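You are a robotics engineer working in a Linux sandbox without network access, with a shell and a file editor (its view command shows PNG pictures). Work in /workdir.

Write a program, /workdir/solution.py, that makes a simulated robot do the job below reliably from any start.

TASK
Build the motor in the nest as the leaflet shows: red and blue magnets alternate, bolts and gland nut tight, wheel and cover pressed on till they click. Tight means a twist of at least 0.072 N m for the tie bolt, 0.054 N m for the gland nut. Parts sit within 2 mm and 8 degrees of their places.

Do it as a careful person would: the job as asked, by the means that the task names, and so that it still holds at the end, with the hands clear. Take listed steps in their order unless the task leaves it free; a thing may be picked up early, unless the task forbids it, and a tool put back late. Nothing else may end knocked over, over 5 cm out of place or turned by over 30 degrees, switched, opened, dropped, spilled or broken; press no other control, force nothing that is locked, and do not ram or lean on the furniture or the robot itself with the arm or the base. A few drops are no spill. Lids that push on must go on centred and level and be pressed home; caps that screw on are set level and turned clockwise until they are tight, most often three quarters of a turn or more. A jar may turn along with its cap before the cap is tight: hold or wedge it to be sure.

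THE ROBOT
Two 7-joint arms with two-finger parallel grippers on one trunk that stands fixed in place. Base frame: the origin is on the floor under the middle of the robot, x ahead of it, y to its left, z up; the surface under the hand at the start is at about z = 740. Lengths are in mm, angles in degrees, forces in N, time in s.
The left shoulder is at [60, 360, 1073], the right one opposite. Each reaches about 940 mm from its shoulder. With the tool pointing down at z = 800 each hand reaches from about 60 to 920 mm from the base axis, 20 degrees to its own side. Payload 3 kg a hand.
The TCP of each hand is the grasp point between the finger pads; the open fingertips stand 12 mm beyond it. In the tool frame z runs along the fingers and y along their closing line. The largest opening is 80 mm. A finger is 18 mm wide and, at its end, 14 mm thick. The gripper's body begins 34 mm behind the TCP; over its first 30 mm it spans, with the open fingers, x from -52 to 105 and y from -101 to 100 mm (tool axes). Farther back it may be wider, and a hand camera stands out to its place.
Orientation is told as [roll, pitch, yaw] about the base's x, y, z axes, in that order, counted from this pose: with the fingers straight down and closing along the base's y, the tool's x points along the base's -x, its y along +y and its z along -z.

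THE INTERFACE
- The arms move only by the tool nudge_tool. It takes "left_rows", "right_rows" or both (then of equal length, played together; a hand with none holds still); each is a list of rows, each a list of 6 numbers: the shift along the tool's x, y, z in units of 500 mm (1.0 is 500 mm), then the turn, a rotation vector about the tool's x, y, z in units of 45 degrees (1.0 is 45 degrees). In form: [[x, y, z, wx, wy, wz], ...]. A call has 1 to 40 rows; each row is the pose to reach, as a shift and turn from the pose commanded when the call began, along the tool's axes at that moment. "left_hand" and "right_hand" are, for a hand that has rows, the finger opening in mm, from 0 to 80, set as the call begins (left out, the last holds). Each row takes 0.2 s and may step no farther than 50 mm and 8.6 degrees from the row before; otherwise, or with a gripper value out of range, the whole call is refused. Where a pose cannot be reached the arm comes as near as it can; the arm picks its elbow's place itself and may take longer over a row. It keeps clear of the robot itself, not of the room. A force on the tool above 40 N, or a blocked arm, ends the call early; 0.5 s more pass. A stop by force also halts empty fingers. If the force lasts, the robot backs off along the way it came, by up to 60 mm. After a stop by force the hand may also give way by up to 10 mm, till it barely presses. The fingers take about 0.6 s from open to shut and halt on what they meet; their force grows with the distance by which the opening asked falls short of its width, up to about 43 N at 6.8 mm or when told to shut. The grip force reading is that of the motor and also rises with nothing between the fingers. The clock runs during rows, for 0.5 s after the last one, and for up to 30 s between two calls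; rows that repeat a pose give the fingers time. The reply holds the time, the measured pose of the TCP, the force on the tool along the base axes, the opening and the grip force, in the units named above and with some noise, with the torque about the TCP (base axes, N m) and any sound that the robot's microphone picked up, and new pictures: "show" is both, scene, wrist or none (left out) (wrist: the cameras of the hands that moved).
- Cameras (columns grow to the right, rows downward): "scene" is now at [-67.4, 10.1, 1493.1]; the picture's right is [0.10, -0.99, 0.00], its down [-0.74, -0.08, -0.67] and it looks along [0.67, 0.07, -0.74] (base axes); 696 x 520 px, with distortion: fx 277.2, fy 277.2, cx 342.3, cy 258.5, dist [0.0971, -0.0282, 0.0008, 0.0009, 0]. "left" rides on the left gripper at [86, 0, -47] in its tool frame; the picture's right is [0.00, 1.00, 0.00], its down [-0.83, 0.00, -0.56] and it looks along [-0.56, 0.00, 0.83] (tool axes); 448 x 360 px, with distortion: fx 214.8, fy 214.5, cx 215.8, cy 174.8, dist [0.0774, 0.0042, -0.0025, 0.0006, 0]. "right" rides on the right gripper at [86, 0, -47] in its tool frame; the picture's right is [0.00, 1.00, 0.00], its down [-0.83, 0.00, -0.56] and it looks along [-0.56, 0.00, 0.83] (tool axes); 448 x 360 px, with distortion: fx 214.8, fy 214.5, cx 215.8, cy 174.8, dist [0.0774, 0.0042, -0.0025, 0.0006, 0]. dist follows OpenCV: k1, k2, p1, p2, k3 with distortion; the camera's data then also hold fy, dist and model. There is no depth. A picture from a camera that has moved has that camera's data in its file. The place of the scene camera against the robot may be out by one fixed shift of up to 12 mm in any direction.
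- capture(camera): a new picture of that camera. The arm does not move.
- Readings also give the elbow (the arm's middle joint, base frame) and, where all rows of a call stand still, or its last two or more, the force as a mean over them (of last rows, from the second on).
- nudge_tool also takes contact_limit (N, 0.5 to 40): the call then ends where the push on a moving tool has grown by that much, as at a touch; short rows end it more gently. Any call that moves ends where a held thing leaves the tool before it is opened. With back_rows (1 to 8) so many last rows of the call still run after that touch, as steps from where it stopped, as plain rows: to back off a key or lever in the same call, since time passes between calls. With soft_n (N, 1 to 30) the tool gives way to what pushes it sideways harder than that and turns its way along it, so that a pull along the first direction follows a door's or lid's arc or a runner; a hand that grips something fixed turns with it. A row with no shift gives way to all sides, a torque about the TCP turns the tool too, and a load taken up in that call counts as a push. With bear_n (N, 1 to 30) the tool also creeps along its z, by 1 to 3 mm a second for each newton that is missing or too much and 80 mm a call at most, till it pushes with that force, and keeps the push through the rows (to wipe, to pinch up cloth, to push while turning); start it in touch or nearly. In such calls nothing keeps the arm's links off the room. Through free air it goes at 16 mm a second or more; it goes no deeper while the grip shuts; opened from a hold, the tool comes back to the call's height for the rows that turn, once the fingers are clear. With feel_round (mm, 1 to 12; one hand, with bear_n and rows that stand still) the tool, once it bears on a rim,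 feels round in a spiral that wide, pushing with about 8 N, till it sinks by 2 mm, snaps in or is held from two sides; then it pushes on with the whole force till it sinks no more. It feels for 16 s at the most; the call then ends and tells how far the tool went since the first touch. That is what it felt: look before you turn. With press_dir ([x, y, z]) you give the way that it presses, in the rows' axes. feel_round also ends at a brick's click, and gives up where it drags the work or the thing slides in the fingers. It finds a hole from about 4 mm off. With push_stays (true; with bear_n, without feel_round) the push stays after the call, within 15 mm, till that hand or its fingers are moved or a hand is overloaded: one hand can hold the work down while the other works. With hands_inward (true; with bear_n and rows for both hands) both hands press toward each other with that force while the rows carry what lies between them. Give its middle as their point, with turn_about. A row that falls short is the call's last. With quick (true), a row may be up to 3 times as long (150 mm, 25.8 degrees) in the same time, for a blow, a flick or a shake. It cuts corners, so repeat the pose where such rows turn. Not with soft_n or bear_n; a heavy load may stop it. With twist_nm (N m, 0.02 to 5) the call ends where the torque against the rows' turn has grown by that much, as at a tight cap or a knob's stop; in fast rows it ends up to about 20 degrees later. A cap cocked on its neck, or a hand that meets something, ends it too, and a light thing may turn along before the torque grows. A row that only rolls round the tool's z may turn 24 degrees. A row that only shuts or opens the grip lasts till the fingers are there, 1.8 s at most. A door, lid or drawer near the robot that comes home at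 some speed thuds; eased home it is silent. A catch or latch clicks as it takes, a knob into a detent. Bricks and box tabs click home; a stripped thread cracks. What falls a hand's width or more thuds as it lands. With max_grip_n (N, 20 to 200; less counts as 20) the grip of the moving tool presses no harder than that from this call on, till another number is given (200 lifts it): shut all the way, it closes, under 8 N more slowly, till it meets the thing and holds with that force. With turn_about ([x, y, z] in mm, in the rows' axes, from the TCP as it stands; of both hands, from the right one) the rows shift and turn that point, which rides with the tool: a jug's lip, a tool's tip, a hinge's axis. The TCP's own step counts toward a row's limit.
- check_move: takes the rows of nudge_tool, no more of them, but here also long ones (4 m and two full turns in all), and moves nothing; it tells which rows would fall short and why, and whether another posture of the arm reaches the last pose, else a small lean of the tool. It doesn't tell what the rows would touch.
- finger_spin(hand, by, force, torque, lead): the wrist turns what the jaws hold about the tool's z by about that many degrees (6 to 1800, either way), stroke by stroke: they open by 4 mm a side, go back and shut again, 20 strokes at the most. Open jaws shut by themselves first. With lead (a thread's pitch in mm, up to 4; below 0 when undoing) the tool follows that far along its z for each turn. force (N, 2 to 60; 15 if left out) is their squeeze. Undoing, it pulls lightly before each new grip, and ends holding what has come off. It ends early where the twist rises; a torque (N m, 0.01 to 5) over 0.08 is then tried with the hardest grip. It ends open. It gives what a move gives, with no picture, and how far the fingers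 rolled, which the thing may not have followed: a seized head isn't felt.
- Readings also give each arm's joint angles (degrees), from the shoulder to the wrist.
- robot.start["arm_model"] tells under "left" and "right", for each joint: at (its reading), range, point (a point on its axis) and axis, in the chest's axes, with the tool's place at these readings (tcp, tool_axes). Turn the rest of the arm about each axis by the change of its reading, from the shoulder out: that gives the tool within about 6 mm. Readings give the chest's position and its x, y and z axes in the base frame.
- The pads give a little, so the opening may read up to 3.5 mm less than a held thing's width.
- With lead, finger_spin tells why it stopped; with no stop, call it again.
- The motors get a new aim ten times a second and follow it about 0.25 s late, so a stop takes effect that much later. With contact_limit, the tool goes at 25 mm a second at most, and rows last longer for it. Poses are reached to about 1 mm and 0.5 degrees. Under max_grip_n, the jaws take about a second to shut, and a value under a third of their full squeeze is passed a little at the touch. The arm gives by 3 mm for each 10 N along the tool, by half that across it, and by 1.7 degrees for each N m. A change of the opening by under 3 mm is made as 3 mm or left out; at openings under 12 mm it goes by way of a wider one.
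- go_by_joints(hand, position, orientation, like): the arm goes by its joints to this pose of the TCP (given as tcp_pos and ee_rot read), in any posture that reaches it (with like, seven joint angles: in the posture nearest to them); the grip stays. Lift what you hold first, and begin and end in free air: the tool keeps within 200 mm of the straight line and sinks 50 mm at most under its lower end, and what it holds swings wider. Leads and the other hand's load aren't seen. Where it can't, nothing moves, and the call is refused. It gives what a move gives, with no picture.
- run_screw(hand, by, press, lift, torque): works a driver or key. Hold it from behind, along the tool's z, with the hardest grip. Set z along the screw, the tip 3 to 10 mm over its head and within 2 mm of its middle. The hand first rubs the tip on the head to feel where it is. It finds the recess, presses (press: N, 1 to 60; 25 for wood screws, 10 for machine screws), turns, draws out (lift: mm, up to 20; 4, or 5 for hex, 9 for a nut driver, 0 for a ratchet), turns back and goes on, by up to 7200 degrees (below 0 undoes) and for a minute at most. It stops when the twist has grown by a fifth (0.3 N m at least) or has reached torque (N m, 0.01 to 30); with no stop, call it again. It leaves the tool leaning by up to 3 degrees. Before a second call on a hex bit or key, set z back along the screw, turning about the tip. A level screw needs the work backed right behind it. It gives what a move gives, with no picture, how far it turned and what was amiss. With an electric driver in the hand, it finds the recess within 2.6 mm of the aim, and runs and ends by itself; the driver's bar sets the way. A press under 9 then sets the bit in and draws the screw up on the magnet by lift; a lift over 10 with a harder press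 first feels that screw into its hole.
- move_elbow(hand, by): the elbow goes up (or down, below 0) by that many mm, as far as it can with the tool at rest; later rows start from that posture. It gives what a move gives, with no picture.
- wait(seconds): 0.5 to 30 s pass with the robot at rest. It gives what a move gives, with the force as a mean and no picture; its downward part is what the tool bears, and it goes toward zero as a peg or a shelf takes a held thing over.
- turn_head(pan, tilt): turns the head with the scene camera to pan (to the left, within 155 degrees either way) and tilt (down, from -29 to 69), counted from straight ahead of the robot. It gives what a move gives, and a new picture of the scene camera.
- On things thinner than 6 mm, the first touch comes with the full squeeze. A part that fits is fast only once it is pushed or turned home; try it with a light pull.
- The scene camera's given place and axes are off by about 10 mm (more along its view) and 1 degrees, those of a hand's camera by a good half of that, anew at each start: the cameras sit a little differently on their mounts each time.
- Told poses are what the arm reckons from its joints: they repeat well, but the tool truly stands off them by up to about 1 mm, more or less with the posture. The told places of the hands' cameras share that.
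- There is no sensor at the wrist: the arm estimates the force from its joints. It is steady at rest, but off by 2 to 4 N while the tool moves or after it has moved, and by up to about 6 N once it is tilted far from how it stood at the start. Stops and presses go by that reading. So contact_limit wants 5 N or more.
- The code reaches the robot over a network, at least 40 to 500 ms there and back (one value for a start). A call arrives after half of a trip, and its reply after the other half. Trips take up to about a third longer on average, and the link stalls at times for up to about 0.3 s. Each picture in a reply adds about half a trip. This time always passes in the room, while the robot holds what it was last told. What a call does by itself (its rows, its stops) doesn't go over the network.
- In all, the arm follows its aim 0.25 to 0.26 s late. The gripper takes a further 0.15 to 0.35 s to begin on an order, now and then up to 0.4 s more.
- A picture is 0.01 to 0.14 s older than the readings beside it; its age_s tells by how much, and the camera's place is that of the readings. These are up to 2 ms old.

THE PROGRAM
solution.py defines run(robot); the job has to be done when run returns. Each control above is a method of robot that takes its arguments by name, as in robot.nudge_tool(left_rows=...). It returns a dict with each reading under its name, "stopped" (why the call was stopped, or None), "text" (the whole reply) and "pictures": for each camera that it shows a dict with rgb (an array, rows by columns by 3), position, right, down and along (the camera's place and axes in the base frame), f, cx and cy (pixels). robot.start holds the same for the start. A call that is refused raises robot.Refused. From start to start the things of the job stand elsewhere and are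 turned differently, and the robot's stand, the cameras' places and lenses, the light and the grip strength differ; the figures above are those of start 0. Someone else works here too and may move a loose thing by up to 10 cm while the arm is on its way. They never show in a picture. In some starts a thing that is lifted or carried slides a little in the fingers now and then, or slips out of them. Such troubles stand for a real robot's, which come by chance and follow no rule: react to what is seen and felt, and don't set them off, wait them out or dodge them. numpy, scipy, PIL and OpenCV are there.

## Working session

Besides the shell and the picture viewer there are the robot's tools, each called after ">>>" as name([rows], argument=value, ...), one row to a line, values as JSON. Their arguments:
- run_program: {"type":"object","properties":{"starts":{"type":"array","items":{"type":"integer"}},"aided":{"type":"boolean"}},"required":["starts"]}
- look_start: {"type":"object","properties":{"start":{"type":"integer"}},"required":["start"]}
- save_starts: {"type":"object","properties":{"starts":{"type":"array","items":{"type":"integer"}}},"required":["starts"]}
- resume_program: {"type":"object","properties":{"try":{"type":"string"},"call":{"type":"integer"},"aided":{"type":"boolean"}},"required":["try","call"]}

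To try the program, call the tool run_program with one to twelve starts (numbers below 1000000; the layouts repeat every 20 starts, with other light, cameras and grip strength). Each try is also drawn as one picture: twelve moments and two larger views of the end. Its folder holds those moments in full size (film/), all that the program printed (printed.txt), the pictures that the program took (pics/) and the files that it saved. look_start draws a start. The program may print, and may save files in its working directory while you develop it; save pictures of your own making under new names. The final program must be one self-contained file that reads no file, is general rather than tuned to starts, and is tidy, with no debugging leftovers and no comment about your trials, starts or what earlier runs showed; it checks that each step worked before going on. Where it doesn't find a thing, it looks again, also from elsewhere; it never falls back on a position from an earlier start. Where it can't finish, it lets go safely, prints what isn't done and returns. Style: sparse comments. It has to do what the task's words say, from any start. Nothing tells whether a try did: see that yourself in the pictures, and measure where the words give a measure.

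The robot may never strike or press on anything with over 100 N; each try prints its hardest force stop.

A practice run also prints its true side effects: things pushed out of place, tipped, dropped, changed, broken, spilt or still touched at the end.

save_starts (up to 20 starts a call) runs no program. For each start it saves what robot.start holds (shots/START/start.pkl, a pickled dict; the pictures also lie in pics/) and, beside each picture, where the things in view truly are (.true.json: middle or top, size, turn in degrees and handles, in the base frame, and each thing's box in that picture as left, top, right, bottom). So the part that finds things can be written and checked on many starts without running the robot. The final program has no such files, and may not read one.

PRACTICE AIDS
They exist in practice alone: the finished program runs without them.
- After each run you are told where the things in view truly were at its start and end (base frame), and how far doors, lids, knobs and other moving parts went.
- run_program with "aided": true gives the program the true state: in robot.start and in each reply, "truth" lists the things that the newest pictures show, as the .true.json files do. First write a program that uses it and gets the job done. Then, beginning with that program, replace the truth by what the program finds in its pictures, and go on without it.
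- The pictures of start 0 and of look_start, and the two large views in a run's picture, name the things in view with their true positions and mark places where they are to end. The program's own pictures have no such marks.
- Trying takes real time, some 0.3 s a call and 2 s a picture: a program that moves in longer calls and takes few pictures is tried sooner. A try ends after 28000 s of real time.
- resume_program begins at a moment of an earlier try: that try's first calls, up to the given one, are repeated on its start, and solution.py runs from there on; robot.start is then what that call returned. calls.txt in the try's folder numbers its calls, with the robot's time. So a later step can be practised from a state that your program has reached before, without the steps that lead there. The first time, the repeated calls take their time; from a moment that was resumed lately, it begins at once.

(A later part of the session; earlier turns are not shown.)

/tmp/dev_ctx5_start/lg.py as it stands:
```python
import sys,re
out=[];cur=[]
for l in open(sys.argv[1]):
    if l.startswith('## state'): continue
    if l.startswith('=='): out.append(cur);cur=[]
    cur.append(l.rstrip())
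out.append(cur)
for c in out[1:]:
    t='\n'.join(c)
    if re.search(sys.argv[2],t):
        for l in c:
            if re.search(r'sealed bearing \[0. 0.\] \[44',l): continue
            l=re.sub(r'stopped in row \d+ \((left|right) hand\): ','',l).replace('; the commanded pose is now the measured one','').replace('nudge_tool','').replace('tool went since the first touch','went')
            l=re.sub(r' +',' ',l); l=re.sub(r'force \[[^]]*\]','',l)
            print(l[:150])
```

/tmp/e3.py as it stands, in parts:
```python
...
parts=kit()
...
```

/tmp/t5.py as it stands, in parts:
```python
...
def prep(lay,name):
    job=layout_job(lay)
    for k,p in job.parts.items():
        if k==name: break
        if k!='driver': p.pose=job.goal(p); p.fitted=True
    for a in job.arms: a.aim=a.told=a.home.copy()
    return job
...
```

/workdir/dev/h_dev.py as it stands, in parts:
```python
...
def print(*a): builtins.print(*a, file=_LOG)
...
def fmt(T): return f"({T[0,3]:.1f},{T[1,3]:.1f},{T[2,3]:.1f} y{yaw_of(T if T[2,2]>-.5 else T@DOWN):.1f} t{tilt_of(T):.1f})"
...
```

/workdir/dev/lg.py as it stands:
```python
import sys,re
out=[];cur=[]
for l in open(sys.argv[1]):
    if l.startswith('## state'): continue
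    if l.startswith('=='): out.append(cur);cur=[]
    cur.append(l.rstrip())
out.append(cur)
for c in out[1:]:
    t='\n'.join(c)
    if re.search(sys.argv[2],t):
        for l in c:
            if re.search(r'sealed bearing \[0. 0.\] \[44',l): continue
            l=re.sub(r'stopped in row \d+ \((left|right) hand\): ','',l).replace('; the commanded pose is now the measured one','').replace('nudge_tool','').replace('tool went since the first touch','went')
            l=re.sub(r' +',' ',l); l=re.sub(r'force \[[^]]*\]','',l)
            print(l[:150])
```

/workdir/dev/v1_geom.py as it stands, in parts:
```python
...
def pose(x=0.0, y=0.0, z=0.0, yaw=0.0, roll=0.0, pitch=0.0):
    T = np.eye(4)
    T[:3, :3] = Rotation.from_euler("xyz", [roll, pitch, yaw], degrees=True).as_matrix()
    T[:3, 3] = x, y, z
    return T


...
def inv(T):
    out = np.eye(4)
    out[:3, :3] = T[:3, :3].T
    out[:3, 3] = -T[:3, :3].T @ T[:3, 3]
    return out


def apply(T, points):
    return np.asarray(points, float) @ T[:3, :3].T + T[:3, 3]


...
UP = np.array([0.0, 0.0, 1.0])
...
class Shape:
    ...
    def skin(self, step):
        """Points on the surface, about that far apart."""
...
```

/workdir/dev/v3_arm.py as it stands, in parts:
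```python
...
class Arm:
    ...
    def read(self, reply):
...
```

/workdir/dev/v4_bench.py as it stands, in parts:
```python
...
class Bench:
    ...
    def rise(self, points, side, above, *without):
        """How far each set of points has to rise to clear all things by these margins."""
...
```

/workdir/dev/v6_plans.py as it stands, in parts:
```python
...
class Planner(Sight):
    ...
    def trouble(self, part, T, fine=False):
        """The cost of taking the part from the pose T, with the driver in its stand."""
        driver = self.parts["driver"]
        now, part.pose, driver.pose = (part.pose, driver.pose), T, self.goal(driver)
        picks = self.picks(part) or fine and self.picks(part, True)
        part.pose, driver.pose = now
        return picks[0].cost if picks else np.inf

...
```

View /tmp/a.png

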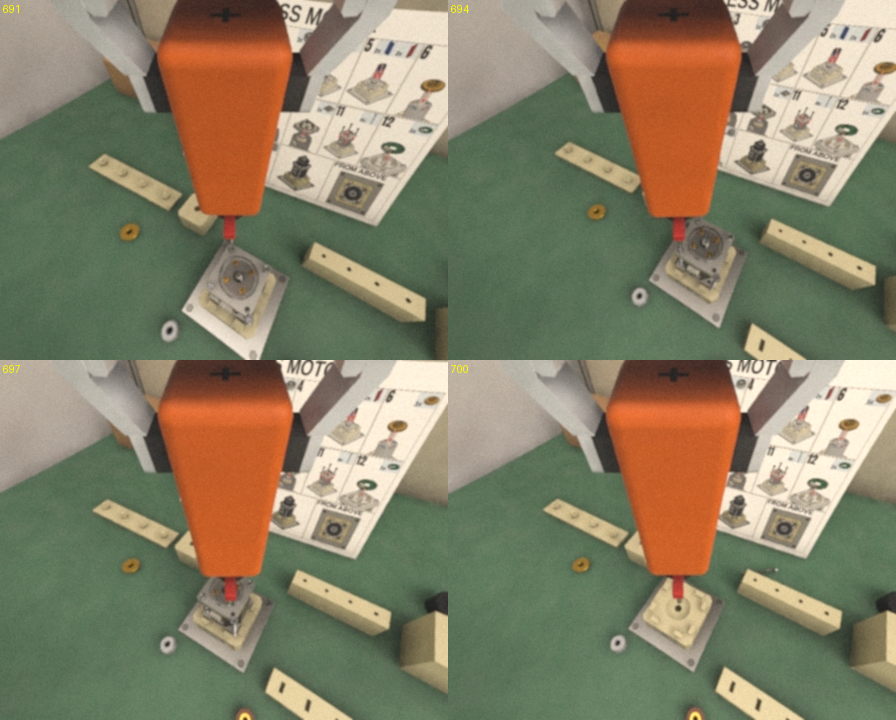

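```bash
cd /workdir/dev; python3 lg.py ../runs/036_start334/log.txt '== fit (bolt 1|washer)' | cut -c1-150 | head -90; echo; python3 lg.py ../runs/036_start336/log.txt '== fit (bolt 1|hall)' | cut -c1-150 | head -70
```

```text
== fit washer t=1060
 confirm v321 True 0.91 [ 0.44 0.18 -0.04 -0.06 0.05 -0. ] (80.4,385.2,17.0 y-0.0 t0.1) TRUE[80, 385, 18] z17..19 y-90 t0
 confirm v322 True 0.71 [-0.16 0.19 -0.02 0. -0.16 0. ] (79.3,385.4,16.9 y0.0 t0.1) TRUE[80, 385, 18] z17..19 y-90 t0
 confirm v322 True 0.74 [ 0. 0.07 -0.02 -0.08 0.12 -0. ] (80.4,385.2,16.9 y-0.0 t0.2) TRUE[80, 385, 18] z17..19 y-90 t0
 gripped left (-0.3,-0.0,7.7 y-0.0 t180.0) lean 0 cost 2 gap 23.0 j [ 22. 47. -25. 103. 31. 37. -21.]
DROPPED washer row 3 of 22 at (69.3,330.7,44.0 y-3.6 t0.1)
 confirm v332 False 0.27 [-1.04 0.51 0.05 0.01 -0.01 -0. ] (80.0,388.5,17.0 y-0.0 t0.0) TRUE[84, 363, 9] z8..10 y-56 t0
 recognise v334 84 0.91 (84.2,363.1,8.0 y-0.1 t0.1) TRUE[84, 363, 9] z8..10 y-56 t0
 FOUND washer (84.2,363.1,8.0 y-0.1 t0.1) TRUE[84, 363, 9] z8..10 y-56 t0
 confirm v338 True 0.97 [-0.26 0.11 -0.05 0.04 -0.01 0. ] (84.0,363.2,7.9 y-0.1 t0.0) TRUE[84, 363, 9] z8..10 y-56 t0
 confirm v339 True 0.9 [ 0.21 0.07 0.02 -0.17 -0.13 0. ] (84.2,363.3,7.9 y-0.1 t0.3) TRUE[84, 363, 9] z8..10 y-56 t0
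 confirm v339 True 0.91 [ 0.03 -0.01 0.09 -0.13 -0.21 -0. ] (84.0,363.2,8.0 y-0.1 t0.3) TRUE[84, 363, 9] z8..10 y-56 t0
 gripped left (-0.4,0.5,12.8 y-50.0 t179.9) lean 0 cost 14 gap 22.1 j [ 8. 44. -9. 104. 11. 33. -58.]
 in hand v343 0.87 0 [ 0.03 0.18 0.17 -0.1 -1.21 -0.01] load (0.0,0.0,136.3 y18.9 t0.2) TRUE[0, 0, 138] z137..139 y-33 t1
 lowered to -0.1 (0.5,-0.7,104.9 y18.9 t0.3) 
 sunk [ 0.3 -0.2 -0.1]
 pressed 0.9
 inspect v354 False 0.64 [ 0.16 -0.09 0.53 0.01 0.07 0. ] | rival 0.73 (0.6,-0.1,105.0 y18.5 t8.9) TRUE[1, -1, 106] z105..107 y-33 t0 | base (-0.2,0.0
the washer does not sit in its place
 confirm v358 True 0.74 [ 0.41 0.1 0.01 0.05 -0.05 -0.02] (-0.0,-1.0,105.1 y-138.6 t8.8) TRUE[1, -1, 106] z105..107 y-33 t0
 confirm v359 True 0.59 [-0.78 -0.94 -0.15 0.03 -0.07 0.1 ] (-2.8,-3.0,104.9 y-138.5 t8.8) TRUE[1, -1, 106] z105..107 y-33 t0
 confirm v359 True 0.6 [ 0.85 -0.03 -0.18 0.11 -0.14 0.05] (-0.2,-1.1,104.9 y-138.5 t8.6) TRUE[1, -1, 106] z105..107 y-33 t0
the washer was not gripped well
 confirm v364 True 0.62 [ 0.52 -0.07 0.02 0.01 0.04 -0.11] (0.3,-2.1,104.9 y-138.6 t8.7) TRUE[0, -1, 106] z105..107 y-35 t0
 confirm v365 True 0.58 [-0.22 -0.37 -0.06 -0. -0.03 0.09] (-2.9,-2.5,104.8 y-138.5 t8.6) TRUE[0, -1, 106] z105..107 y-35 t0
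 confirm v365 True 0.61 [ 0.05 0.39 -0.2 0.08 -0.05 -0.12] (-0.6,-0.7,104.7 y-138.7 t8.6) TRUE[0, -1, 106] z105..107 y-35 t0
the washer was not gripped well
no hand can get at the washer
== fit bolt 1 t=1324
 confirm v404 True 0.54 [-0.01 0.38 -0. -0.39 -0.04 0. ] (105.0,-91.9,4.0 y0.0 t0.4) TRUE[105, -91, 39] z4..74 y-90 t0
 confirm v405 True 0.53 [ 0.56 -0.79 -0.14 0.05 0.03 -0. ] (105.6,-90.6,3.9 y-0.0 t0.3) TRUE[105, -91, 39] z4..74 y-90 t0
 confirm v405 True 0.57 [ 0.59 -0.11 -0.38 -0.27 -0.23 0.04] (105.8,-92.1,3.6 y0.0 t0.7) TRUE[105, -91, 39] z4..74 y-90 t0
 gripped right (-0.0,-1.0,55.1 y90.0 t180.0) lean 1 cost 4 gap 3.2 j [ 31. 51. -11. 84. 10. 47. -74.]
 [410 ] heard: thud
DROPPED bolt 1 row 7 of 27 at (90.6,-70.3,96.3 y22.0 t0.7)
 confirm v416 False 0.11 [ 0.2 -0.51 0.08 0.04 -0.11 0. ] (108.3,-94.5,4.1 y0.0 t0.1) TRUE[105, -127, 39] z4..74 y-90 t0
 recognise v418 123 0.5 (85.3,-40.7,4.0 y119.0 t84.1) TRUE[68, -9, 6] z-4..17 y36 t83
 FOUND bolt 1 (85.3,-40.7,4.0 y119.0 t84.1) TRUE[68, -9, 6] z-4..17 y36 t83
 STROKE bolt 1 (85.3,-40.7,4.0 y119.0 t84.1) (0, array([-0., -1., 0.])) 98
 confirm v421 True 0.8 [ 0.45 0.49 0.01 0.34 -0.4 -0.06] (100.2,-305.9,5.1 y-0.1 t0.5)
 confirm v422 True 0.73 [-0.09 0.15 -0.08 -0.14 -0.13 0.74] (100.4,-306.9,5.0 y0.7 t0.6)
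 confirm v422 True 0.69 [-0.07 -0.6 0.06 -0.05 -0. 1.11] (100.1,-306.4,5.1 y1.0 t0.5)
 gripped right (0.0,0.0,199.0 y-0.0 t179.9) lean 0 cost 2 gap 42.1 j [ 16. 27. -13. 100. 8. 53. -1.]
 in hand v426 0.7 0 [ 0.11 -0.06 0.7 0.41 -0.13 0. ] load (121.9,-9.7,31.2 y1.1 t0.5)
 confirm v426 True 0.51 [ 0.05 -0.34 -0. 0. 0.01 -0.87] (88.9,-39.3,4.0 y118.1 t84.1) TRUE[68, -9, 6] z-4..17 y36 t83
 STROKE bolt 1 (88.9,-39.3,4.0 y118.1 t84.1) (0, array([0.31, 0.95, 0. ])) 138
 in hand v431 0.67 0 [ 0.03 -0.03 0.68 0.44 -0.11 0.17] load (130.9,9.2,31.0 y0.1 t0.1)
 confirm v431 True 0.44 [-0.11 -0.68 -0.01 -0.03 -0.01 -2.02] (104.4,-27.8,4.0 y116.1 t84.1) TRUE[85, 2, 3] z-4..10 y-149 t88
 STROKE bolt 1 (104.4,-27.8,4.0 y116.1 t84.1) (1, array([ 0.31, -0.95, 0. ])) 150
 in hand v436 0.69 0 [ 0.03 -0.04 0.67 0.43 -0.13 0.09] load (148.1,-14.7,31.8 y0.1 t0.7)
 confirm v436 True 0.6 [ 0.78 -0.32 -0.02 0.04 0.03 -2.19] (99.7,-30.4,4.0 y113.9 t84.0) TRUE[85, 2, 3] z-4..10 y-149 t88
 STROKE bolt 1 (99.7,-30.4,4.0 y113.9 t84.0) (1, array([ 0.81, -0.59, 0. ])) 152
 in hand v441 0.7 0 [ 0.05 -0.06 0.71 0.4 -0.19 0.04] load (152.4,-8.9,32.9 y0.1 t1.5)
 confirm v441 True 0.48 [-0.82 -0.86 -0.03 0.03 0.03 -2.79] (106.3,-27.8,3.9 y111.2 t84.0) TRUE[90, 4, 3] z-4..10 y20 t88
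 STROKE bolt 1 (106.3,-27.8,3.9 y111.2 t84.0) (2, array([-0., -1., 0.])) 162
 in hand v446 0.69 0 [ 0.06 -0.08 0.7 0.37 -0.2 0.06] load (147.7,-13.5,31.7 y0.1 t0.8)
 confirm v446 True 0.44 [-0.71 0.08 -0.01 0.01 0.01 -0.16] (107.5,-31.4,3.9 y111.0 t84.0) TRUE[90, 4, 3] z-4..10 y20 t88
 STROKE bolt 1 (107.5,-31.4,3.9 y111.0 t84.0) (2, array([-0., -1., 0.])) 162
 in hand v451 0.69 0 [ 0.02 -0.08 0.71 0.36 -0.2 0.08] load (148.3,-17.9,31.9 y-0.2 t0.7)
 confirm v451 True 0.55 [-0.22 0.86 0. 0. 0. -0.65] (104.0,-33.2,3.9 y110.4 t84.0) TRUE[90, 4, 3] z-4..10 y20 t88
 STROKE bolt 1 (104.0,-33.2,3.9 y110.4 t84.0) (1, array([-0., -1., 0.])) 162
 in hand v456 0.69 0 [ 0.01 -0.06 0.74 0.4 -0.23 0.09] load (144.2,-18.6,31.5 y-0.0 t0.1)
 confirm v456 False 0.34 [ 0.92 1.66 0.04 0.01 0. -0.05] (98.9,-35.3,4.0 y110.3 t84.0) TRUE[89, 4, 3] z-4..11 y19 t88
 in hand v457 0.74 0 [ 0.03 -0.19 0.76 0.14 -0.39 -0.12] load (100.2,-305.5,79.2 y-0.0 t0.1)
 [459 ] row 1 (right): touch
 lowered to 0.7 (100.3,-306.9,5.7 y-0.0 t0.1) 
 sunk [-0.1 -0.6 0.7]
 confirm v462 True 0.76 [-1.03 -0.4 0.16 -0.29 0.63 0.32] (100.8,-306.9,5.1 y0.3 t0.7)
 recognise v468 178 0.56 (100.5,-26.1,4.2 y110.9 t89.6) TRUE[89, 4, 3] z-4..11 y19 t88
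 FOUND bolt 1 (100.5,-26.1,4.2 y110.9 t89.6) TRUE[89, 4, 3] z-4..11 y19 t88
no hand can get at the bolt 1
 STROKE bolt 1 (100.5,-26.1,4.2 y110.9 t89.6) (1, array([0.31, 0.95, 0. ])) 84
 confirm v471 True 0.76 [-1.14 0.63 0.01 0.1 0.33 -0.54] (100.0,-306.2,5.1 y-0.2 t1.0)
 confirm v472 True 0.73 [-0.37 -0.62 -0.14 -0.1 -0.09 0.64] (99.8,-306.9,5.0 y0.4 t0.9)
 confirm v472 True 0.69 [-0.22 -0.52 0.04 -0.09 0.09 0.75] (99.6,-306.8,5.1 y0.5 t1.1)
 gripped right (-0.1,0.0,198.6 y-0.0 t179.8) lean 1 cost 3 gap 42.1 j [ 6. 28. -2. 98. 1. 55. 4.]
 in hand v476 0.67 0 [ 0.08 -0.08 0.76 0.42 0.26 0.07] load (139.2,6.2,28.8 y0.3 t0.6)
 confirm v476 True 0.41 [ 0.26 -1.75 -0.02 0.03 0.01 -0.2 ] (103.7,-24.9,4.1 y110.7 t89.5) TRUE[89, 4, 3] z-4..11 y19 t88
 STROKE bolt 1 (103.7,-24.9,4.1 y110.7 t89.5) (2, array([0.59, 0.81, 0. ])) 95
 in hand v481 0.69 0 [ 0.06 -0.08 0.78 0.41 0.3 0.02] load (151.7,9.2,29.8 y-15.0 t2.4)
 confirm v481 False 0.29 [ 0.46 -1.64 -0. 0. 0. -0.63] (121.7,-19.5,4.1 y110.1 t89.5) TRUE[106, 9, 3] z-4..10 y-162 t88
 in hand v482 0.73 0 [ 0.14 -0.15 0.75 0.33 0.18 -0.03] load (100.5,-305.6,78.6 y-0.0 t0.0)
 lowered to 0.5 (99.5,-306.8,5.5 y-0.0 t0.1) 
 sunk [-0.6 -0.5 0.5]
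 confirm v486 True 0.75 [ 0.49 -0.52 0.01 -0.21 -0.28 -1.26] (100.0,-307.0,5.0 y0.3 t0.4)
 recognise v493 165 0.53 (110.9,-22.5,4.3 y99.5 t89.8) TRUE[106, 9, 3] z-4..10 y-162 t88
 FOUND bolt 1 (110.9,-22.5,4.3 y99.5 t89.8) TRUE[106, 9, 3] z-4..10 y-162 t88
no hand can get at the bolt 1
 STROKE bolt 1 (110.9,-22.5,4.3 y99.5 t89.8) (4, array([0.81, 0.59, 0. ])) 86
 confirm v496 True 0.8 [-0.04 0.05 0.01 0.16 0.15 -0.6 ] (99.7,-305.7,5.0 y-0.3 t0.1)

== fit bolt 1 t=1362
 confirm v467 True 0.69 [-0.29 -0.2 0. 0.05 -0.02 0. ] (104.7,-91.2,4.0 y0.0 t0.1) TRUE[105, -91, 39] z4..74 y-90 t0
 confirm v468 True 0.74 [-0.02 -0.39 -0.12 0.08 -0.29 -0. ] (105.9,-91.5,3.9 y-0.0 t0.3) TRUE[105, -91, 39] z4..74 y-90 t0
 confirm v468 True 0.66 [-0.04 -0.08 0.16 -0.21 -0.29 -0. ] (105.9,-91.4,4.2 y-0.0 t0.3) TRUE[105, -91, 39] z4..74 y-90 t0
 gripped right (0.0,0.4,55.3 y90.0 t180.0) lean 0 cost 3 gap 3.1 j [ -2. 43. 24. 102. -26. 40. -55.]
 [473 ] heard: thud
DROPPED bolt 1 row 7 of 18 at (89.0,-68.2,117.2 y-9.7 t0.3)
 confirm v478 False 0.19 [ 0.5 -0.23 0.03 -0.03 0.08 -0. ] (106.5,-90.2,4.0 y-0.0 t0.1) TRUE[105, -127, 39] z4..74 y-90 t0
 recognise v481 195 0.54 (78.4,-40.0,4.4 y93.3 t89.9) TRUE[74, -5, 3] z-4..10 y176 t88
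 FOUND bolt 1 (78.4,-40.0,4.4 y93.3 t89.9) TRUE[74, -5, 3] z-4..10 y176 t88
 STROKE bolt 1 (78.4,-40.0,4.4 y93.3 t89.9) (0, array([0.59, 0.81, 0. ])) 198
 confirm v484 True 0.85 [-0.28 0.12 -0.06 0.07 -0.09 -0.42] (99.8,-307.0,5.1 y-0.6 t0.3)
 confirm v485 True 0.78 [-0.05 -0.37 0.1 -0.15 0.04 0.3 ] (99.7,-307.7,5.2 y-0.3 t0.5)
 confirm v485 True 0.8 [-0.04 -0.34 0.14 -0.13 0.02 0.23] (99.7,-307.6,5.3 y-0.4 t0.4)
 gripped right (0.2,0.0,198.7 y0.0 t179.9) lean 1 cost 3 gap 41.8 j [ -3. 19. 4. 112. -2. 49. 2.]
 in hand v489 0.76 0 [ 0.12 -0.13 -0.06 0.11 0.05 -0.01] load (128.7,-4.5,29.2 y0.0 t0.2)
 confirm v489 True 0.64 [0.24 0.17 0. 0.01 0. 0.87] (77.2,-34.8,4.4 y94.2 t89.9) TRUE[74, -5, 3] z-4..10 y176 t88
 STROKE bolt 1 (77.2,-34.8,4.4 y94.2 t89.9) (0, array([0.31, 0.95, 0. ])) 200
 in hand v494 0.75 0 [ 0.13 -0.11 -0.02 0.11 0.03 0.02] load (133.0,17.4,28.9 y0.1 t0.2)
 confirm v494 False 0.3 [-1.85 -1.4 -0.04 0. 0. -1.77] (63.9,-4.7,4.4 y92.4 t89.9) TRUE[79, -4, 3] z-3..9 y-178 t88
 in hand v495 0.76 0 [ 0.14 -0.15 -0.07 0.14 0.03 -0.03] load (99.8,-306.1,79.1 y-0.4 t0.2)
 lowered to 0.5 (100.3,-307.4,5.6 y0.1 t0.4) 
 sunk [ 0.1 -0. 0.5]
 confirm v499 True 0.8 [-0.31 -0.42 0.06 -0.48 0.05 -1.37] (99.6,-307.5,5.1 y0.2 t0.5)
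 confirm v503 False 0.3 [ 0.29 0.52 0.02 -0.22 0.13 0.01] (25.4,23.1,47.1 y0.1 t0.1)
 recognise v506 158 0.57 (80.9,-38.9,0.2 y91.4 t88.4) TRUE[79, -4, 3] z-3..9 y-178 t88
 FOUND bolt 1 (80.9,-38.9,0.2 y91.4 t88.4) TRUE[79, -4, 3] z-3..9 y-178 t88
no hand can get at the bolt 1
 STROKE bolt 1 (80.9,-38.9,0.2 y91.4 t88.4) None 0
no hand can get at the bolt 1
 STROKE bolt 1 (80.9,-38.9,0.2 y91.4 t88.4) None 0
no hand can get at the bolt 1
 STROKE bolt 1 (80.9,-38.9,0.2 y91.4 t88.4) None 0
no hand can get at the bolt 1
== fit hall board t=1790
 confirm v574 True 0.67 [-0.35 0.31 -0.13 -0.05 -0.09 0.03] (-35.3,-309.7,16.9 y0.0 t0.1) TRUE[-35, -310, 21] z17..25 y-90 t0
 confirm v575 True 0.7 [ 0.38 -0.27 -0.15 0.05 -0.32 -0.14] (-34.9,-310.0,16.7 y-0.1 t0.4) TRUE[-35, -310, 21] z17..25 y-90 t0
 confirm v575 True 0.67 [-0.05 -0.16 0.19 0.06 -0.26 -0.06] (-35.4,-309.9,17.1 y-0.0 t0.3) TRUE[-35, -310, 21] z17..25 y-90 t0
 gripped right (0.0,-0.0,8.9 y0.0 t179.9) lean 0 cost 2 gap 39.4 j [ 8. 25. -6. 140. 10. 14. -8.]
DROPPED hall board row 8 of 20 at (-17.3,-154.8,91.9 y-0.1 t0.3)
 recognise v586 1051 0.67 (-20.9,-175.4,13.0 y92.4 t156.9) TRUE[-20, -176, 13] z0..26 y-91 t28
 FOUND hall board (-20.9,-175.4,13.0 y92.4 t156.9) TRUE[-20, -176, 13] z0..26 y-91 t28
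 confirm v595 True 0.74 [ 0.43 -0.19 -0.06 0.03 0.02 -0.36] (-20.5,-175.6,13.0 y97.7 t156.9) TRUE[-20, -176, 13] z0..26 y-91 t28
 confirm v596 True 0.64 [ 0.36 -0.2 0.02 -0.03 0.11 0.37] (-21.1,-175.8,13.0 y98.0 t156.8) TRUE[-20, -176, 13] z0..26 y-91 t28
 confirm v596 True 0.67 [-0.1 0.08 -0.37 -0.04 -0.04 0.47] (-20.6,-175.5,12.6 y98.1 t156.9) TRUE[-20, -176, 13] z0..26 y-91 t28
 gripped right (-0.0,-1.6,-7.5 y90.0 t25.1) lean 4 cost 5 gap 39.2 j [ 28. 30. -10. 133. 28. 16. -15.]
 HANDED False
 ASIDE (-139.7,-119.7,7.5 y90.0 t177.3)
 confirm v610 True 0.52 [ 0.11 -0.08 -0.06 0.02 0.01 -0.02] (-139.7,-120.9,7.8 y89.9 t177.4) TRUE[-140, -120, 4] z0..8 y-100 t0
 confirm v611 True 0.33 [-0.71 0.25 -0.05 0.01 -0.02 -0.01] (-143.4,-117.7,7.7 y89.9 t177.5) TRUE[-140, -120, 4] z0..8 y-100 t0
 confirm v611 True 0.41 [ 0.15 -0.15 0.23 0.04 0.13 0.01] (-139.5,-121.1,8.0 y89.9 t177.3) TRUE[-140, -120, 4] z0..8 y-100 t0
the hall board was not gripped well
 confirm v621 False 0.29 [ 0.25 0.64 0.01 -0.01 0.01 0.02] (-138.3,-127.4,8.0 y89.9 t177.3) TRUE[-139, -130, 4] z0..8 y-107 t0
the hall board is not where it was
 recognise v628 283 0.27 (-60.5,2.2,27.1 y-2.6 t96.6)
 recognise v632 688 0.56 (-139.1,-129.0,0.0 y71.6 t0.3) TRUE[-139, -130, 4] z0..8 y-107 t0
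 FOUND hall board (-139.1,-129.0,0.0 y-18.4 t0.3) TRUE[-139, -130, 4] z0..8 y-107 t0
 confirm v635 True 0.6 [ 0.04 0.19 0.03 -0.14 -0.02 -0.67] (-139.1,-128.8,0.1 y-16.3 t0.3) TRUE[-139, -130, 4] z0..8 y-107 t0
 confirm v636 True 0.64 [ 0.27 -0.33 -0.12 -0.27 -0.01 -0.61] (-138.8,-129.2,-0.1 y-16.9 t0.5) TRUE[-139, -130, 4] z0..8 y-107 t0
 confirm v636 True 0.6 [ 0.02 -0.15 0.1 -0.23 0.08 0.09] (-139.1,-129.0,0.2 y-16.2 t0.4) TRUE[-139, -130, 4] z0..8 y-107 t0
 [639 ] row 1 (right): the force on the tool passed its limit at 40 N (the readings are from after the stop)
the hall board was not gripped well
 confirm v642 False 0.12 [ 0.71 -0. -0.01 0.01 0. -0.19] (-139.4,-126.0,0.1 y-10.8 t0.4) TRUE[-131, -156, 4] z0..8 y133 t0
the hall board is not where it was
```

```bash
cd /workdir/runs; for d in 02[6-9]_* 03*; do [ -f $d/log.txt ] && grep -B1 -A14 "slipped out" $d/log.txt | grep -E "slipped out|left the tool|FOUND|thud" | sed "s/^/$d /" | sed -E 's/ +/ /g; s/the held thing left the tool/LEFT/' | cut -c1-150; done | head -120
```

```text
029_start269 [139 ] row 5 (left): LEFT
029_start269 the magnet 3 slipped out of the left hand
029_start269 FOUND magnet 3 (-50.0,-187.8,4.2 y0.2 t0.1) TRUE[-50, -188, 19] z4..33 y-88 t0
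029_start269 [173 ] row 8 (left): LEFT
029_start269 the magnet 4 slipped out of the left hand
029_start269 FOUND magnet 4 (-51.7,-200.5,-0.7 y9.8 t5.3) TRUE[-60, -205, 22] z16..28 y-80 t90
032_start286 [130 ] row 5 (right): LEFT
032_start286 the wheel slipped out of the right hand
032_start286 FOUND wheel (-122.9,-179.3,0.3 y0.0 t0.1) TRUE[-123, -179, 5] z0..10 y-105 t0
033_start305 [98 ] row 5 (left): LEFT
033_start305 the front bearing slipped out of the left hand
033_start305 FOUND front bearing (80.2,209.6,15.8 y0.0 t0.1) TRUE[81, 211, 21] z17..25 y-93 t0
033_start305 [225 ] row 6 (left): LEFT
033_start305 the rear bearing slipped out of the left hand
033_start305 FOUND rear bearing (66.3,228.0,7.4 y-0.2 t0.1) TRUE[66, 229, 12] z8..16 y-110 t0
033_start310 [237 ] row 14 (left): LEFT
033_start310 the shield slipped out of the left hand
033_start310 FOUND shield (122.5,286.0,4.6 y24.7 t10.1) TRUE[124, 287, 16] z-3..35 y-155 t10
033_start310 [413 ] row 7 (right): LEFT
033_start310 the cover slipped out of the right hand
033_start310 FOUND cover (-17.5,-438.8,0.3 y0.0 t0.2) TRUE[-18, -438, 16] z0..32 y-31 t0
033_start312 [221 ] row 9 (right): LEFT
033_start312 the magnet 4 slipped out of the right hand
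033_start312 FOUND magnet 4 (-40.0,-164.3,16.0 y161.2 t0.1) TRUE[-40, -165, 31] z16..45 y-109 t0
033_start313 [67 ] row 6 (left): LEFT
033_start313 the flange slipped out of the left hand
033_start313 FOUND flange (-99.3,159.7,0.2 y50.6 t0.2) TRUE[-98, 160, 7] z0..13 y141 t0
036_start323 [81 ] row 7 (left): LEFT
036_start323 the flange slipped out of the left hand
036_start323 FOUND flange (138.9,76.3,0.7 y-2.4 t0.1) TRUE[139, 76, 7] z0..14 y-92 t180
036_start323 [156 ] row 5 (left): LEFT
036_start323 the flange slipped out of the left hand
036_start334 [171 ] heard: thud | row 12 (right): LEFT
036_start334 the rotor slipped out of the right hand
036_start334 FOUND rotor (-166.1,-241.0,0.2 y80.3 t0.1) TRUE[-166, -241, 57] z0..115 y80 t0
036_start334 [612 ] row 21 (left): LEFT
036_start334 the bolt 3 slipped out of the left hand
036_start334 FOUND bolt 3 (-220.5,26.2,4.3 y152.6 t89.6) TRUE[-249, 41, 3] z-4..10 y63 t88
036_start336 [72 ] row 8 (left): LEFT
036_start336 the flange slipped out of the left hand
036_start336 FOUND flange (-117.2,86.9,0.5 y54.8 t0.2) TRUE[-117, 87, 7] z0..13 y-35 t0
036_start336 [378 ] row 5 (right): LEFT
036_start336 the stator slipped out of the right hand
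036_start336 FOUND stator (-133.8,-68.5,0.1 y-148.2 t0.1) TRUE[-132, -68, 26] z0..52 y122 t0
```

```bash
cd /workdir/dev; cat > /tmp/t6.py <<'E'
exec(open('/tmp/t5.py').read().split("if __name__")[0])
lay=int(sys.argv[1]); job=prep(lay,'bolt 1'); p=job.parts['bolt 1']; print(lay,job.nest[:2,3],fmt(inv(job.nest)@job.leaflet))
t=time.time()
yaws=range(0,180,30)
print('      '+' '.join(f'{x:6d}' for x in range(-20,201,20)))
for y in range(80,-281,-20):
    row=[]
    for x in range(-20,201,20):
        s=''
        for yaw in yaws:
            T=job.nest@pose(x,y,3.3,yaw)@pose(pitch=88)@pose(z=-35)
            sk=apply(T,p.shape.skin(4))+2*UP
            if job.rise(sk[None],0,0,p)[0]>0: s+='#'; continue
            c=job.trouble(p,T); s+='.' if c>900 else 'o' if c>45 else 'O'
        row.append(s)
    print(f'{y:5d}',' '.join(row))
print(time.time()-t)
E
OMP_NUM_THREADS=1 python3 /tmp/t6.py 14 > /tmp/r0.txt & OMP_NUM_THREADS=1 python3 /tmp/t6.py 11 > /tmp/r1.txt; wait; cat /tmp/r0.txt /tmp/r1.txt
```

```text
14 [620.   0.] (236.0,-28.0,0.0 y10.0 t0.0)
         -20      0     20     40     60     80    100    120    140    160    180    200
   80 .####. ..###. ..#### .####. .###.. ..#### O.O### OOOO## OOO..O OO...O ##.... ###.##
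   60 ###### ###### ###### ###### ###### ##.O.. OOOO.O OOOO.O OOO.OO OOO..O Oo.... ###..#
   40 ###### ###### ###### ###### ###### ##O..# OOO..o OOO..O OOOo.O OOO..O Oo.... ###..#
   20 ###### ###### ###### ###### ###### ##O.## OOO..O .OO..O OOOO.O OO...O o....O ###..#
    0 ###### ###### ###### ###### ###### ##..## OOO.OO OOO.oO OOO#oO oO#..O o..... ##...#
  -20 ###### ###### ###### ###### ###### ##..## .O..o. .o..## .O.##O O##... o#.... ##....
  -40 ###### ###### ###### ###### ###### ##..## #o.#o. ##.#O# ###### ###.## #..... #.....
  -60 ###### ###### ###### ###### ###### #...## .O#### .###.. .###.. ....## .....# ......
  -80 .##### .##### .##### ..#### #..### ##..## ###### ###### ##.#.. oo..#. O..... ......
 -100 ###Oo. #.O.oO .....o .....O ##...o ###.## ###### ###### ##...# o..... O....o ......
 -120 ###.o# #OO.OO ....OO .....O ##.... ###.## ###### ###### ##..## ...... o..... .....O
 -140 ###.## #OO.OO OO..OO OO...O ##...O ###.## ###### ###### ##..## o....O o....O .....O
 -160 ###.## #O...O OO..OO O....O ##...O ###.## ###### ###### ##..## ...... .....O ......
 -180 ###.## #...OO O....O O....O ##...O ###.## ###### ###### ##..## ...... ...... ......
 -200 ###.## #....O O....O O....O ##.... ###.## ###### ###### ##..## ...... ...... ......
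 -220 ##..## #...OO O....O O....O ##.... ###... .##### ...### ....## ...... ...... ......
 -240 #...## #...OO O....O .....# ....## ..#### .##### .####. .##.#. .#.... ...... ......
 -260 OO#### OO..OO O....O #....# ##..## ###### ###### ###### ###..# ##.... ...... ......
 -280 O###O. O##.OO O....O ##...# ###.## ###### ###### ###### ###.## ##...# ...... ......
40.738895416259766
11 [670. 150.] (212.0,12.0,0.0 y4.0 t0.0)
         -20      0     20     40     60     80    100    120    140    160    180    200
   80 ..###O ..###. .O###. .####. .###.. ..#### O.O### OOOO## OOO..O oO...O ##...# ######
   60 ###### ###### ###### ###### ###### ##.O.. OOOO.O OOOO.O OOO..O OO...O ##...# ######
   40 ###### ###### ###### ###### ###### ##O..# OOO..o OOO..O OO.##O OO##.O ###..# ###.##
   20 ###### ###### ###### ###### ###### ##O.## OOO..O #O...# #O.### #####. ##...# ###.##
    0 ###### ###### ###### ###### ###### ##..## OOO..O ##...O ####.# ###### ##...# ###.##
  -20 ###### ###### ###### ###### ###### ##..## .O..o. .##.OO .O##.. O..##. ##..## ###.##
  -40 ###### ###### ###### ###### ###### ##..## .O.#.. .O.#OO .O..#O ...#.. ###... ###.##
  -60 ###### ###### ###### ###### ###### #...## ..#### O###.. .#..## .##### ###... ###.##
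  -80 .##### .##### .##### ..#### #..### ##..## ###### ###### ##.... ###### ##..## ###.##
 -100 ###Oo. #.O.oO .....o .....O ##...o ###.## ###### ###### ###..# ..##.. ....## ###.##
 -120 ###.o# #oO.oO ....OO .....O ##.... ###.## ###### ###### ##..## ...#.. ...... ###..#
 -140 ###.## #OO.oO OO..OO OO...O ##...O ###.## ###### ###### ##..## ...... ...... ###..#
 -160 ###.## #O...O OO..OO O....O ##...O ###.## ###### ###### ##..## ...... ...... ###..#
 -180 ###.## #...OO O....O O....O ##...O ###.## ###### ###### ##..## ...... ...... ###..#
 -200 ###.## #....O O....O O....O ##.... ###.## ###### ###### ##..## ...... ...... ##....
 -220 ##..## #...oO O....O O....O ##.... ###... .##### ...### ....## ...... ...... .#....
 -240 #...## #...oO O....O .....# ....## ..#### .##### .####. .##.#. .#.... ...... ......
 -260 OO#### OO..OO O....O #....# ##..## ###### ###### ###### ###..# ##.... ...... ......
 -280 O###O. O##.OO O....O ##...# ###.## ###### ###### ###### ###.## ##...# ...... ......
35.32303190231323
```

```bash
cd /workdir/dev; for s in 328 331 338 334 329; do echo "#### $s"; grep -E "^== |DROPPED|FOUND|HANDED|ASIDE|not |MISSED|no hand|slipped" ../runs/036_start$s/log.txt | awk '/^==/{h=$0; next} {if(h!=""){print h; h=""} print}' | sed -E 's/ +/ /g; s/TRUE.*( t[0-9]+)$/T\1/' | cut -c1-100 | grep -v -A0 "^$" | head -75; done | grep -v "^--" | head -230
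```

```text
#### 328
== fit magnet 4 t=451
DROPPED magnet 4 row 2 of 21 at (-51.2,-224.4,35.7 y2.7 t0.6)
 FOUND magnet 4 (-50.4,-223.3,4.1 y0.6 t0.1) T t0
== fit shield t=712
DROPPED shield row 8 of 19 at (-24.9,127.2,122.0 y63.3 t0.1)
 FOUND shield (-24.0,138.8,0.4 y60.7 t0.1) T t0
== fit bolt 2 t=844
DROPPED bolt 2 row 3 of 20 at (104.6,-125.8,70.6 y-0.1 t0.2)
 FOUND bolt 2 (105.7,-126.0,4.0 y0.0 t0.5) T t0
== click_on cover t=1250
DROPPED cover row 2 of 19 at (-168.4,66.2,54.1 y-0.1 t0.4)
 FOUND cover (-168.7,67.2,0.4 y-0.1 t0.1) T t0
== screw_on gland nut t=1348
 ASIDE (-39.8,159.9,-1.4 y30.0 t0.1)
#### 331
== fit rotor t=290
DROPPED rotor row 4 of 18 at (148.8,192.3,64.2 y51.6 t0.4)
 FOUND rotor (128.5,192.1,16.1 y-46.8 t89.7) T t90
 HANDED (-274.2,-138.6,59.9 y-84.0 t61.9)
the rotor does not sit in its place
== fit magnet 1 t=600
DROPPED magnet 1 row 7 of 18 at (-39.1,-90.1,121.6 y0.4 t0.5)
 FOUND magnet 1 (-45.3,-106.6,16.0 y0.4 t0.4) T t0
== fit magnet 2 t=697
DROPPED magnet 2 row 7 of 16 at (-24.7,-82.3,127.6 y-0.6 t0.2)
 FOUND magnet 2 (-27.7,-90.9,0.0 y-0.2 t0.4) T t0
== fit balance ring t=896
DROPPED balance ring row 8 of 20 at (38.5,154.5,91.9 y-15.4 t0.4)
 FOUND balance ring (35.4,164.2,0.0 y-0.0 t0.1) T t0
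== fit stator t=995
DROPPED stator row 2 of 18 at (-145.5,-40.4,52.9 y-13.7 t0.2)
 FOUND stator (-137.9,-47.6,0.2 y-17.3 t0.1) T t0
== fit washer t=1124
DROPPED washer row 7 of 22 at (48.4,229.1,55.7 y-10.9 t0.1)
 FOUND washer (15.1,253.0,-0.1 y-0.0 t0.1) T t180
the washer is not where it was
 FOUND washer (22.5,322.9,-0.0 y-0.0 t0.1) T t180
the washer does not sit in its place
== fit bolt 1 t=1347
DROPPED bolt 1 row 6 of 27 at (95.3,-75.7,79.2 y14.8 t0.1)
 FOUND bolt 1 (103.2,-54.7,4.1 y108.8 t89.6) T t88
 HANDED False
 ASIDE (-138.3,-135.6,3.4 y-89.9 t87.9)
 HANDED (-268.6,-155.2,57.2 y-89.8 t45.6)
== fit bolt 3 t=1593
DROPPED bolt 3 row 4 of 19 at (105.2,-162.6,65.1 y-0.1 t0.4)
 FOUND bolt 3 (104.6,-162.7,3.7 y-0.0 t0.3) T t0
== tighten bolt 1 t=1711
DROPPED driver row 4 of 23 at (99.5,-306.5,90.0 y0.8 t0.4)
 FOUND driver (99.7,-307.7,5.2 y-3.0 t1.0) 
== click_on wheel t=1970
DROPPED wheel row 4 of 17 at (139.7,-26.4,84.5 y-0.0 t0.8)
 FOUND wheel (139.2,-26.7,0.1 y-0.1 t0.1) T t0
#### 338
== fit flange t=262
DROPPED flange row 2 of 24 at (-2.4,453.8,25.2 y26.8 t0.5)
 FOUND flange (-2.5,483.1,0.4 y29.0 t0.2) T t0
== fit front bearing t=346
DROPPED front bearing row 7 of 17 at (44.8,119.3,80.2 y-0.1 t0.2)
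 FOUND front bearing (53.8,140.7,43.5 y-0.1 t0.1) T t0
== fit magnet 3 t=551
DROPPED magnet 3 row 2 of 20 at (-50.8,-188.0,36.3 y1.0 t0.6)
 FOUND magnet 3 (-50.5,-187.8,4.0 y0.0 t0.1) T t0
== fit balance ring t=701
DROPPED balance ring row 6 of 20 at (48.9,200.0,64.4 y-12.2 t0.8)
 FOUND balance ring (47.4,197.6,8.9 y179.9 t163.6) T t18
 HANDED False
 ASIDE (-40.5,160.7,9.0 y179.9 t173.3)
 FOUND balance ring (-40.4,160.7,-0.1 y-0.1 t0.1) T t0
== fit rear bearing t=902
DROPPED rear bearing row 8 of 19 at (35.6,121.8,105.4 y-17.1 t0.1)
 FOUND rear bearing (35.0,169.1,12.9 y167.7 t88.1) T t90
 HANDED (-170.0,-104.6,103.8 y93.3 t70.5)
== fit washer t=1063
DROPPED washer row 3 of 22 at (69.5,330.1,43.5 y-6.5 t0.1)
 FOUND washer (70.3,349.5,8.1 y-0.1 t0.1) T t0
== fit bolt 1 t=1200
DROPPED bolt 1 row 5 of 27 at (99.9,-84.8,68.0 y7.7 t0.2)
 FOUND bolt 1 (103.7,-91.9,3.9 y-0.0 t0.4) T t0
== fit bolt 2 t=1276
DROPPED bolt 2 row 4 of 19 at (104.7,-127.1,74.5 y-0.3 t0.0)
 FOUND bolt 2 (104.8,-127.6,3.7 y0.0 t0.4) T t0
== fit bolt 3 t=1345
DROPPED bolt 3 row 3 of 19 at (103.9,-163.4,65.7 y0.1 t0.1)
 FOUND bolt 3 (106.2,-164.2,4.3 y0.0 t0.3) T t0
== tighten bolt 1 t=1466
DROPPED driver row 4 of 24 at (100.4,-307.6,89.9 y-0.1 t0.8)
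 FOUND driver (99.5,-307.8,5.2 y-0.1 t1.0) 
#### 334
== fit rotor t=301
DROPPED rotor row 5 of 20 at (-130.1,231.5,24.5 y45.7 t0.4)
 FOUND rotor (-136.7,232.2,15.5 y-33.4 t89.1) T t90
the rotor is not where it was
 FOUND rotor (-89.5,204.6,16.8 y38.7 t90.2) T t90
 HANDED (-218.2,21.5,55.5 y-45.3 t46.9)
the rotor slipped out of the right hand
 FOUND rotor (-166.1,-241.0,0.2 y80.3 t0.1) T t0
== fit magnet 1 t=673
DROPPED magnet 1 row 2 of 18 at (-50.0,-116.1,63.5 y-1.7 t0.4)
 FOUND magnet 1 (-50.0,-116.0,4.1 y-1.4 t0.1) T t0
== fit balance ring t=874
DROPPED balance ring row 3 of 20 at (66.7,272.4,43.9 y-5.1 t0.4)
 FOUND balance ring (70.0,297.6,7.7 y-0.0 t0.0) T t0
== fit washer t=1060
DROPPED washer row 3 of 22 at (69.3,330.7,44.0 y-3.6 t0.1)
 FOUND washer (84.2,363.1,8.0 y-0.1 t0.1) T t0
the washer does not sit in its place
the washer was not gripped well
the washer was not gripped well
no hand can get at the washer
== fit shield t=1211
DROPPED shield row 7 of 18 at (-128.8,-5.1,115.5 y30.7 t0.4)
 FOUND shield (-136.0,-0.9,0.7 y29.5 t0.2) T t0
== fit bolt 1 t=1324
DROPPED bolt 1 row 7 of 27 at (90.6,-70.3,96.3 y22.0 t0.7)
 FOUND bolt 1 (85.3,-40.7,4.0 y119.0 t84.1) T t83
 FOUND bolt 1 (100.5,-26.1,4.2 y110.9 t89.6) T t88
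no hand can get at the bolt 1
 FOUND bolt 1 (110.9,-22.5,4.3 y99.5 t89.8) T t88
no hand can get at the bolt 1
 FOUND bolt 1 (121.9,-21.3,3.9 y89.8 t89.2) T t88
no hand can get at the bolt 1
== fit bolt 3 t=1829
DROPPED bolt 3 row 7 of 19 at (60.8,-114.4,87.5 y5.2 t0.2)
 FOUND bolt 3 (83.4,-236.4,5.9 y133.8 t88.2) T t88
the bolt 3 was not gripped well
the bolt 3 is not where it was
 FOUND bolt 3 (86.2,-232.9,4.5 y129.3 t90.0) T t88
 HANDED False
 ASIDE (-119.8,-197.4,1.4 y-30.5 t88.1)
 HANDED (-219.3,0.1,59.7 y-90.0 t44.9)
the bolt 3 slipped out of the left hand
 FOUND bolt 3 (-220.5,26.2,4.3 y152.6 t89.6) T t88
 HANDED (-221.2,0.4,57.4 y-90.4 t44.4)
== fit bolt 4 t=2201
DROPPED bolt 4 row 6 of 19 at (82.4,-154.7,65.9 y-0.0 t0.2)
 FOUND bolt 4 (80.6,-157.1,4.4 y115.5 t89.8) T t88
 FOUND bolt 4 (72.8,-161.5,4.1 y125.0 t89.5) T t88
 HANDED False
 ASIDE (-132.4,-210.4,2.2 y-59.5 t87.9)
 HANDED (-220.7,-1.6,55.3 y-90.2 t44.4)
== fit hall board t=2589
DROPPED hall board row 8 of 20 at (-17.5,-154.8,92.7 y0.1 t0.5)
 FOUND hall board (-21.5,-170.7,12.8 y92.4 t154.2) T t29
 HANDED False
 ASIDE (-130.5,-159.7,7.0 y99.9 t177.7)
the hall board is not where it was
 FOUND hall board (-130.9,-159.3,0.1 y-0.2 t0.1) T t0
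#### 329
== fit flange t=221
DROPPED flange row 5 of 21 at (-172.1,271.7,72.6 y-0.1 t0.3)
 FOUND flange (-187.8,296.1,0.2 y0.2 t0.3) T t0
== fit magnet 3 t=474
DROPPED magnet 3 row 5 of 21 at (-34.9,-142.2,73.6 y22.0 t0.3)
 FOUND magnet 3 (-41.7,-162.6,16.0 y11.7 t0.2) T t0
== fit magnet 4 t=600
DROPPED magnet 4 row 8 of 20 at (-30.6,-111.9,104.2 y44.5 t0.0)
 FOUND magnet 4 (4.9,-103.9,5.9 y-140.1 t89.9) T t90
 FOUND magnet 4 (15.7,-119.6,2.1 y-44.6 t89.9) T t90
 HANDED (-220.5,-91.1,67.0 y-0.6 t44.5)
== fit balance ring t=849
DROPPED balance ring row 6 of 20 at (49.5,201.2,63.9 y-11.1 t0.7)
 FOUND balance ring (29.0,246.8,7.7 y179.9 t179.7) T t180
 HANDED False
 ASIDE (-9.9,219.7,7.6 y169.9 t179.9)
 HANDED False
 ASIDE (-9.6,219.4,7.6 y159.9 t179.9)
 HANDED False
 ASIDE (-10.0,219.9,7.8 y150.1 t179.8)
 HANDED False
 ASIDE (-10.3,220.5,7.5 y140.0 t179.8)
 HANDED False
 ASIDE (-9.4,219.8,7.7 y129.9 t179.7)
 HANDED False
 ASIDE (-9.4,220.1,7.2 y120.0 t179.7)
no hand can get at the balance ring
 HANDED False
 ASIDE (-9.8,220.3,7.5 y110.0 t180.0)
 HANDED False
 ASIDE (-10.4,220.5,7.7 y100.0 t179.8)
 HANDED False
 ASIDE (-9.8,220.3,7.7 y89.8 t179.8)
 HANDED False
 ASIDE (-10.4,219.8,7.6 y80.0 t179.9)
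 HANDED False
 ASIDE (-9.8,219.8,7.4 y70.1 t179.7)
 HANDED False
 ASIDE (-9.5,220.8,8.0 y60.1 t180.0)
no hand can get at the balance ring
 HANDED False
 ASIDE (-10.2,220.1,7.2 y49.6 t179.8)
 HANDED False
 ASIDE (-9.9,220.1,7.6 y40.1 t179.8)
 HANDED False
 ASIDE (-10.3,220.2,7.6 y30.1 t179.9)
 HANDED False
 ASIDE (-9.9,220.4,7.5 y19.7 t179.9)
 HANDED False
 ASIDE (-9.8,219.8,7.7 y9.9 t179.6)
== fit stator t=1306
DROPPED stator row 5 of 23 at (-95.9,137.2,78.2 y-90.6 t0.5)
 FOUND stator (-97.1,140.4,-0.1 y-92.7 t0.3) T t0
the stator is not where it was
 FOUND stator (-113.3,216.3,0.0 y-92.9 t0.3) T t0
== fit washer t=1484
DROPPED washer row 5 of 22 at (58.4,275.5,43.8 y-12.4 t0.1)
 FOUND washer (43.2,314.5,-0.1 y-0.1 t0.1) T t180
the washer does not sit in its place
 FOUND washer (-45.2,10.7,17.6 y0.1 t90.0) 
no hand can get at the washer
no hand can get at the washer
no hand can get at the washer
== fit bolt 3 t=1936
DROPPED bolt 3 row 6 of 19 at (71.2,-126.8,70.1 y3.9 t0.4)
 FOUND bolt 3 (44.3,-138.8,4.4 y-153.5 t89.9) T t88
 HANDED (-221.9,-91.1,55.2 y71.6 t42.3)
 MISSED [-2.9 -3.5 66.9]
== tighten bolt 3 t=2230
the bolt 3 is not tight
the bolt 3 is not tight
the bolt 3 is not tight
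the bolt 3 is not tight
== fit hall board t=2708
the hall board does not sit in its place
```

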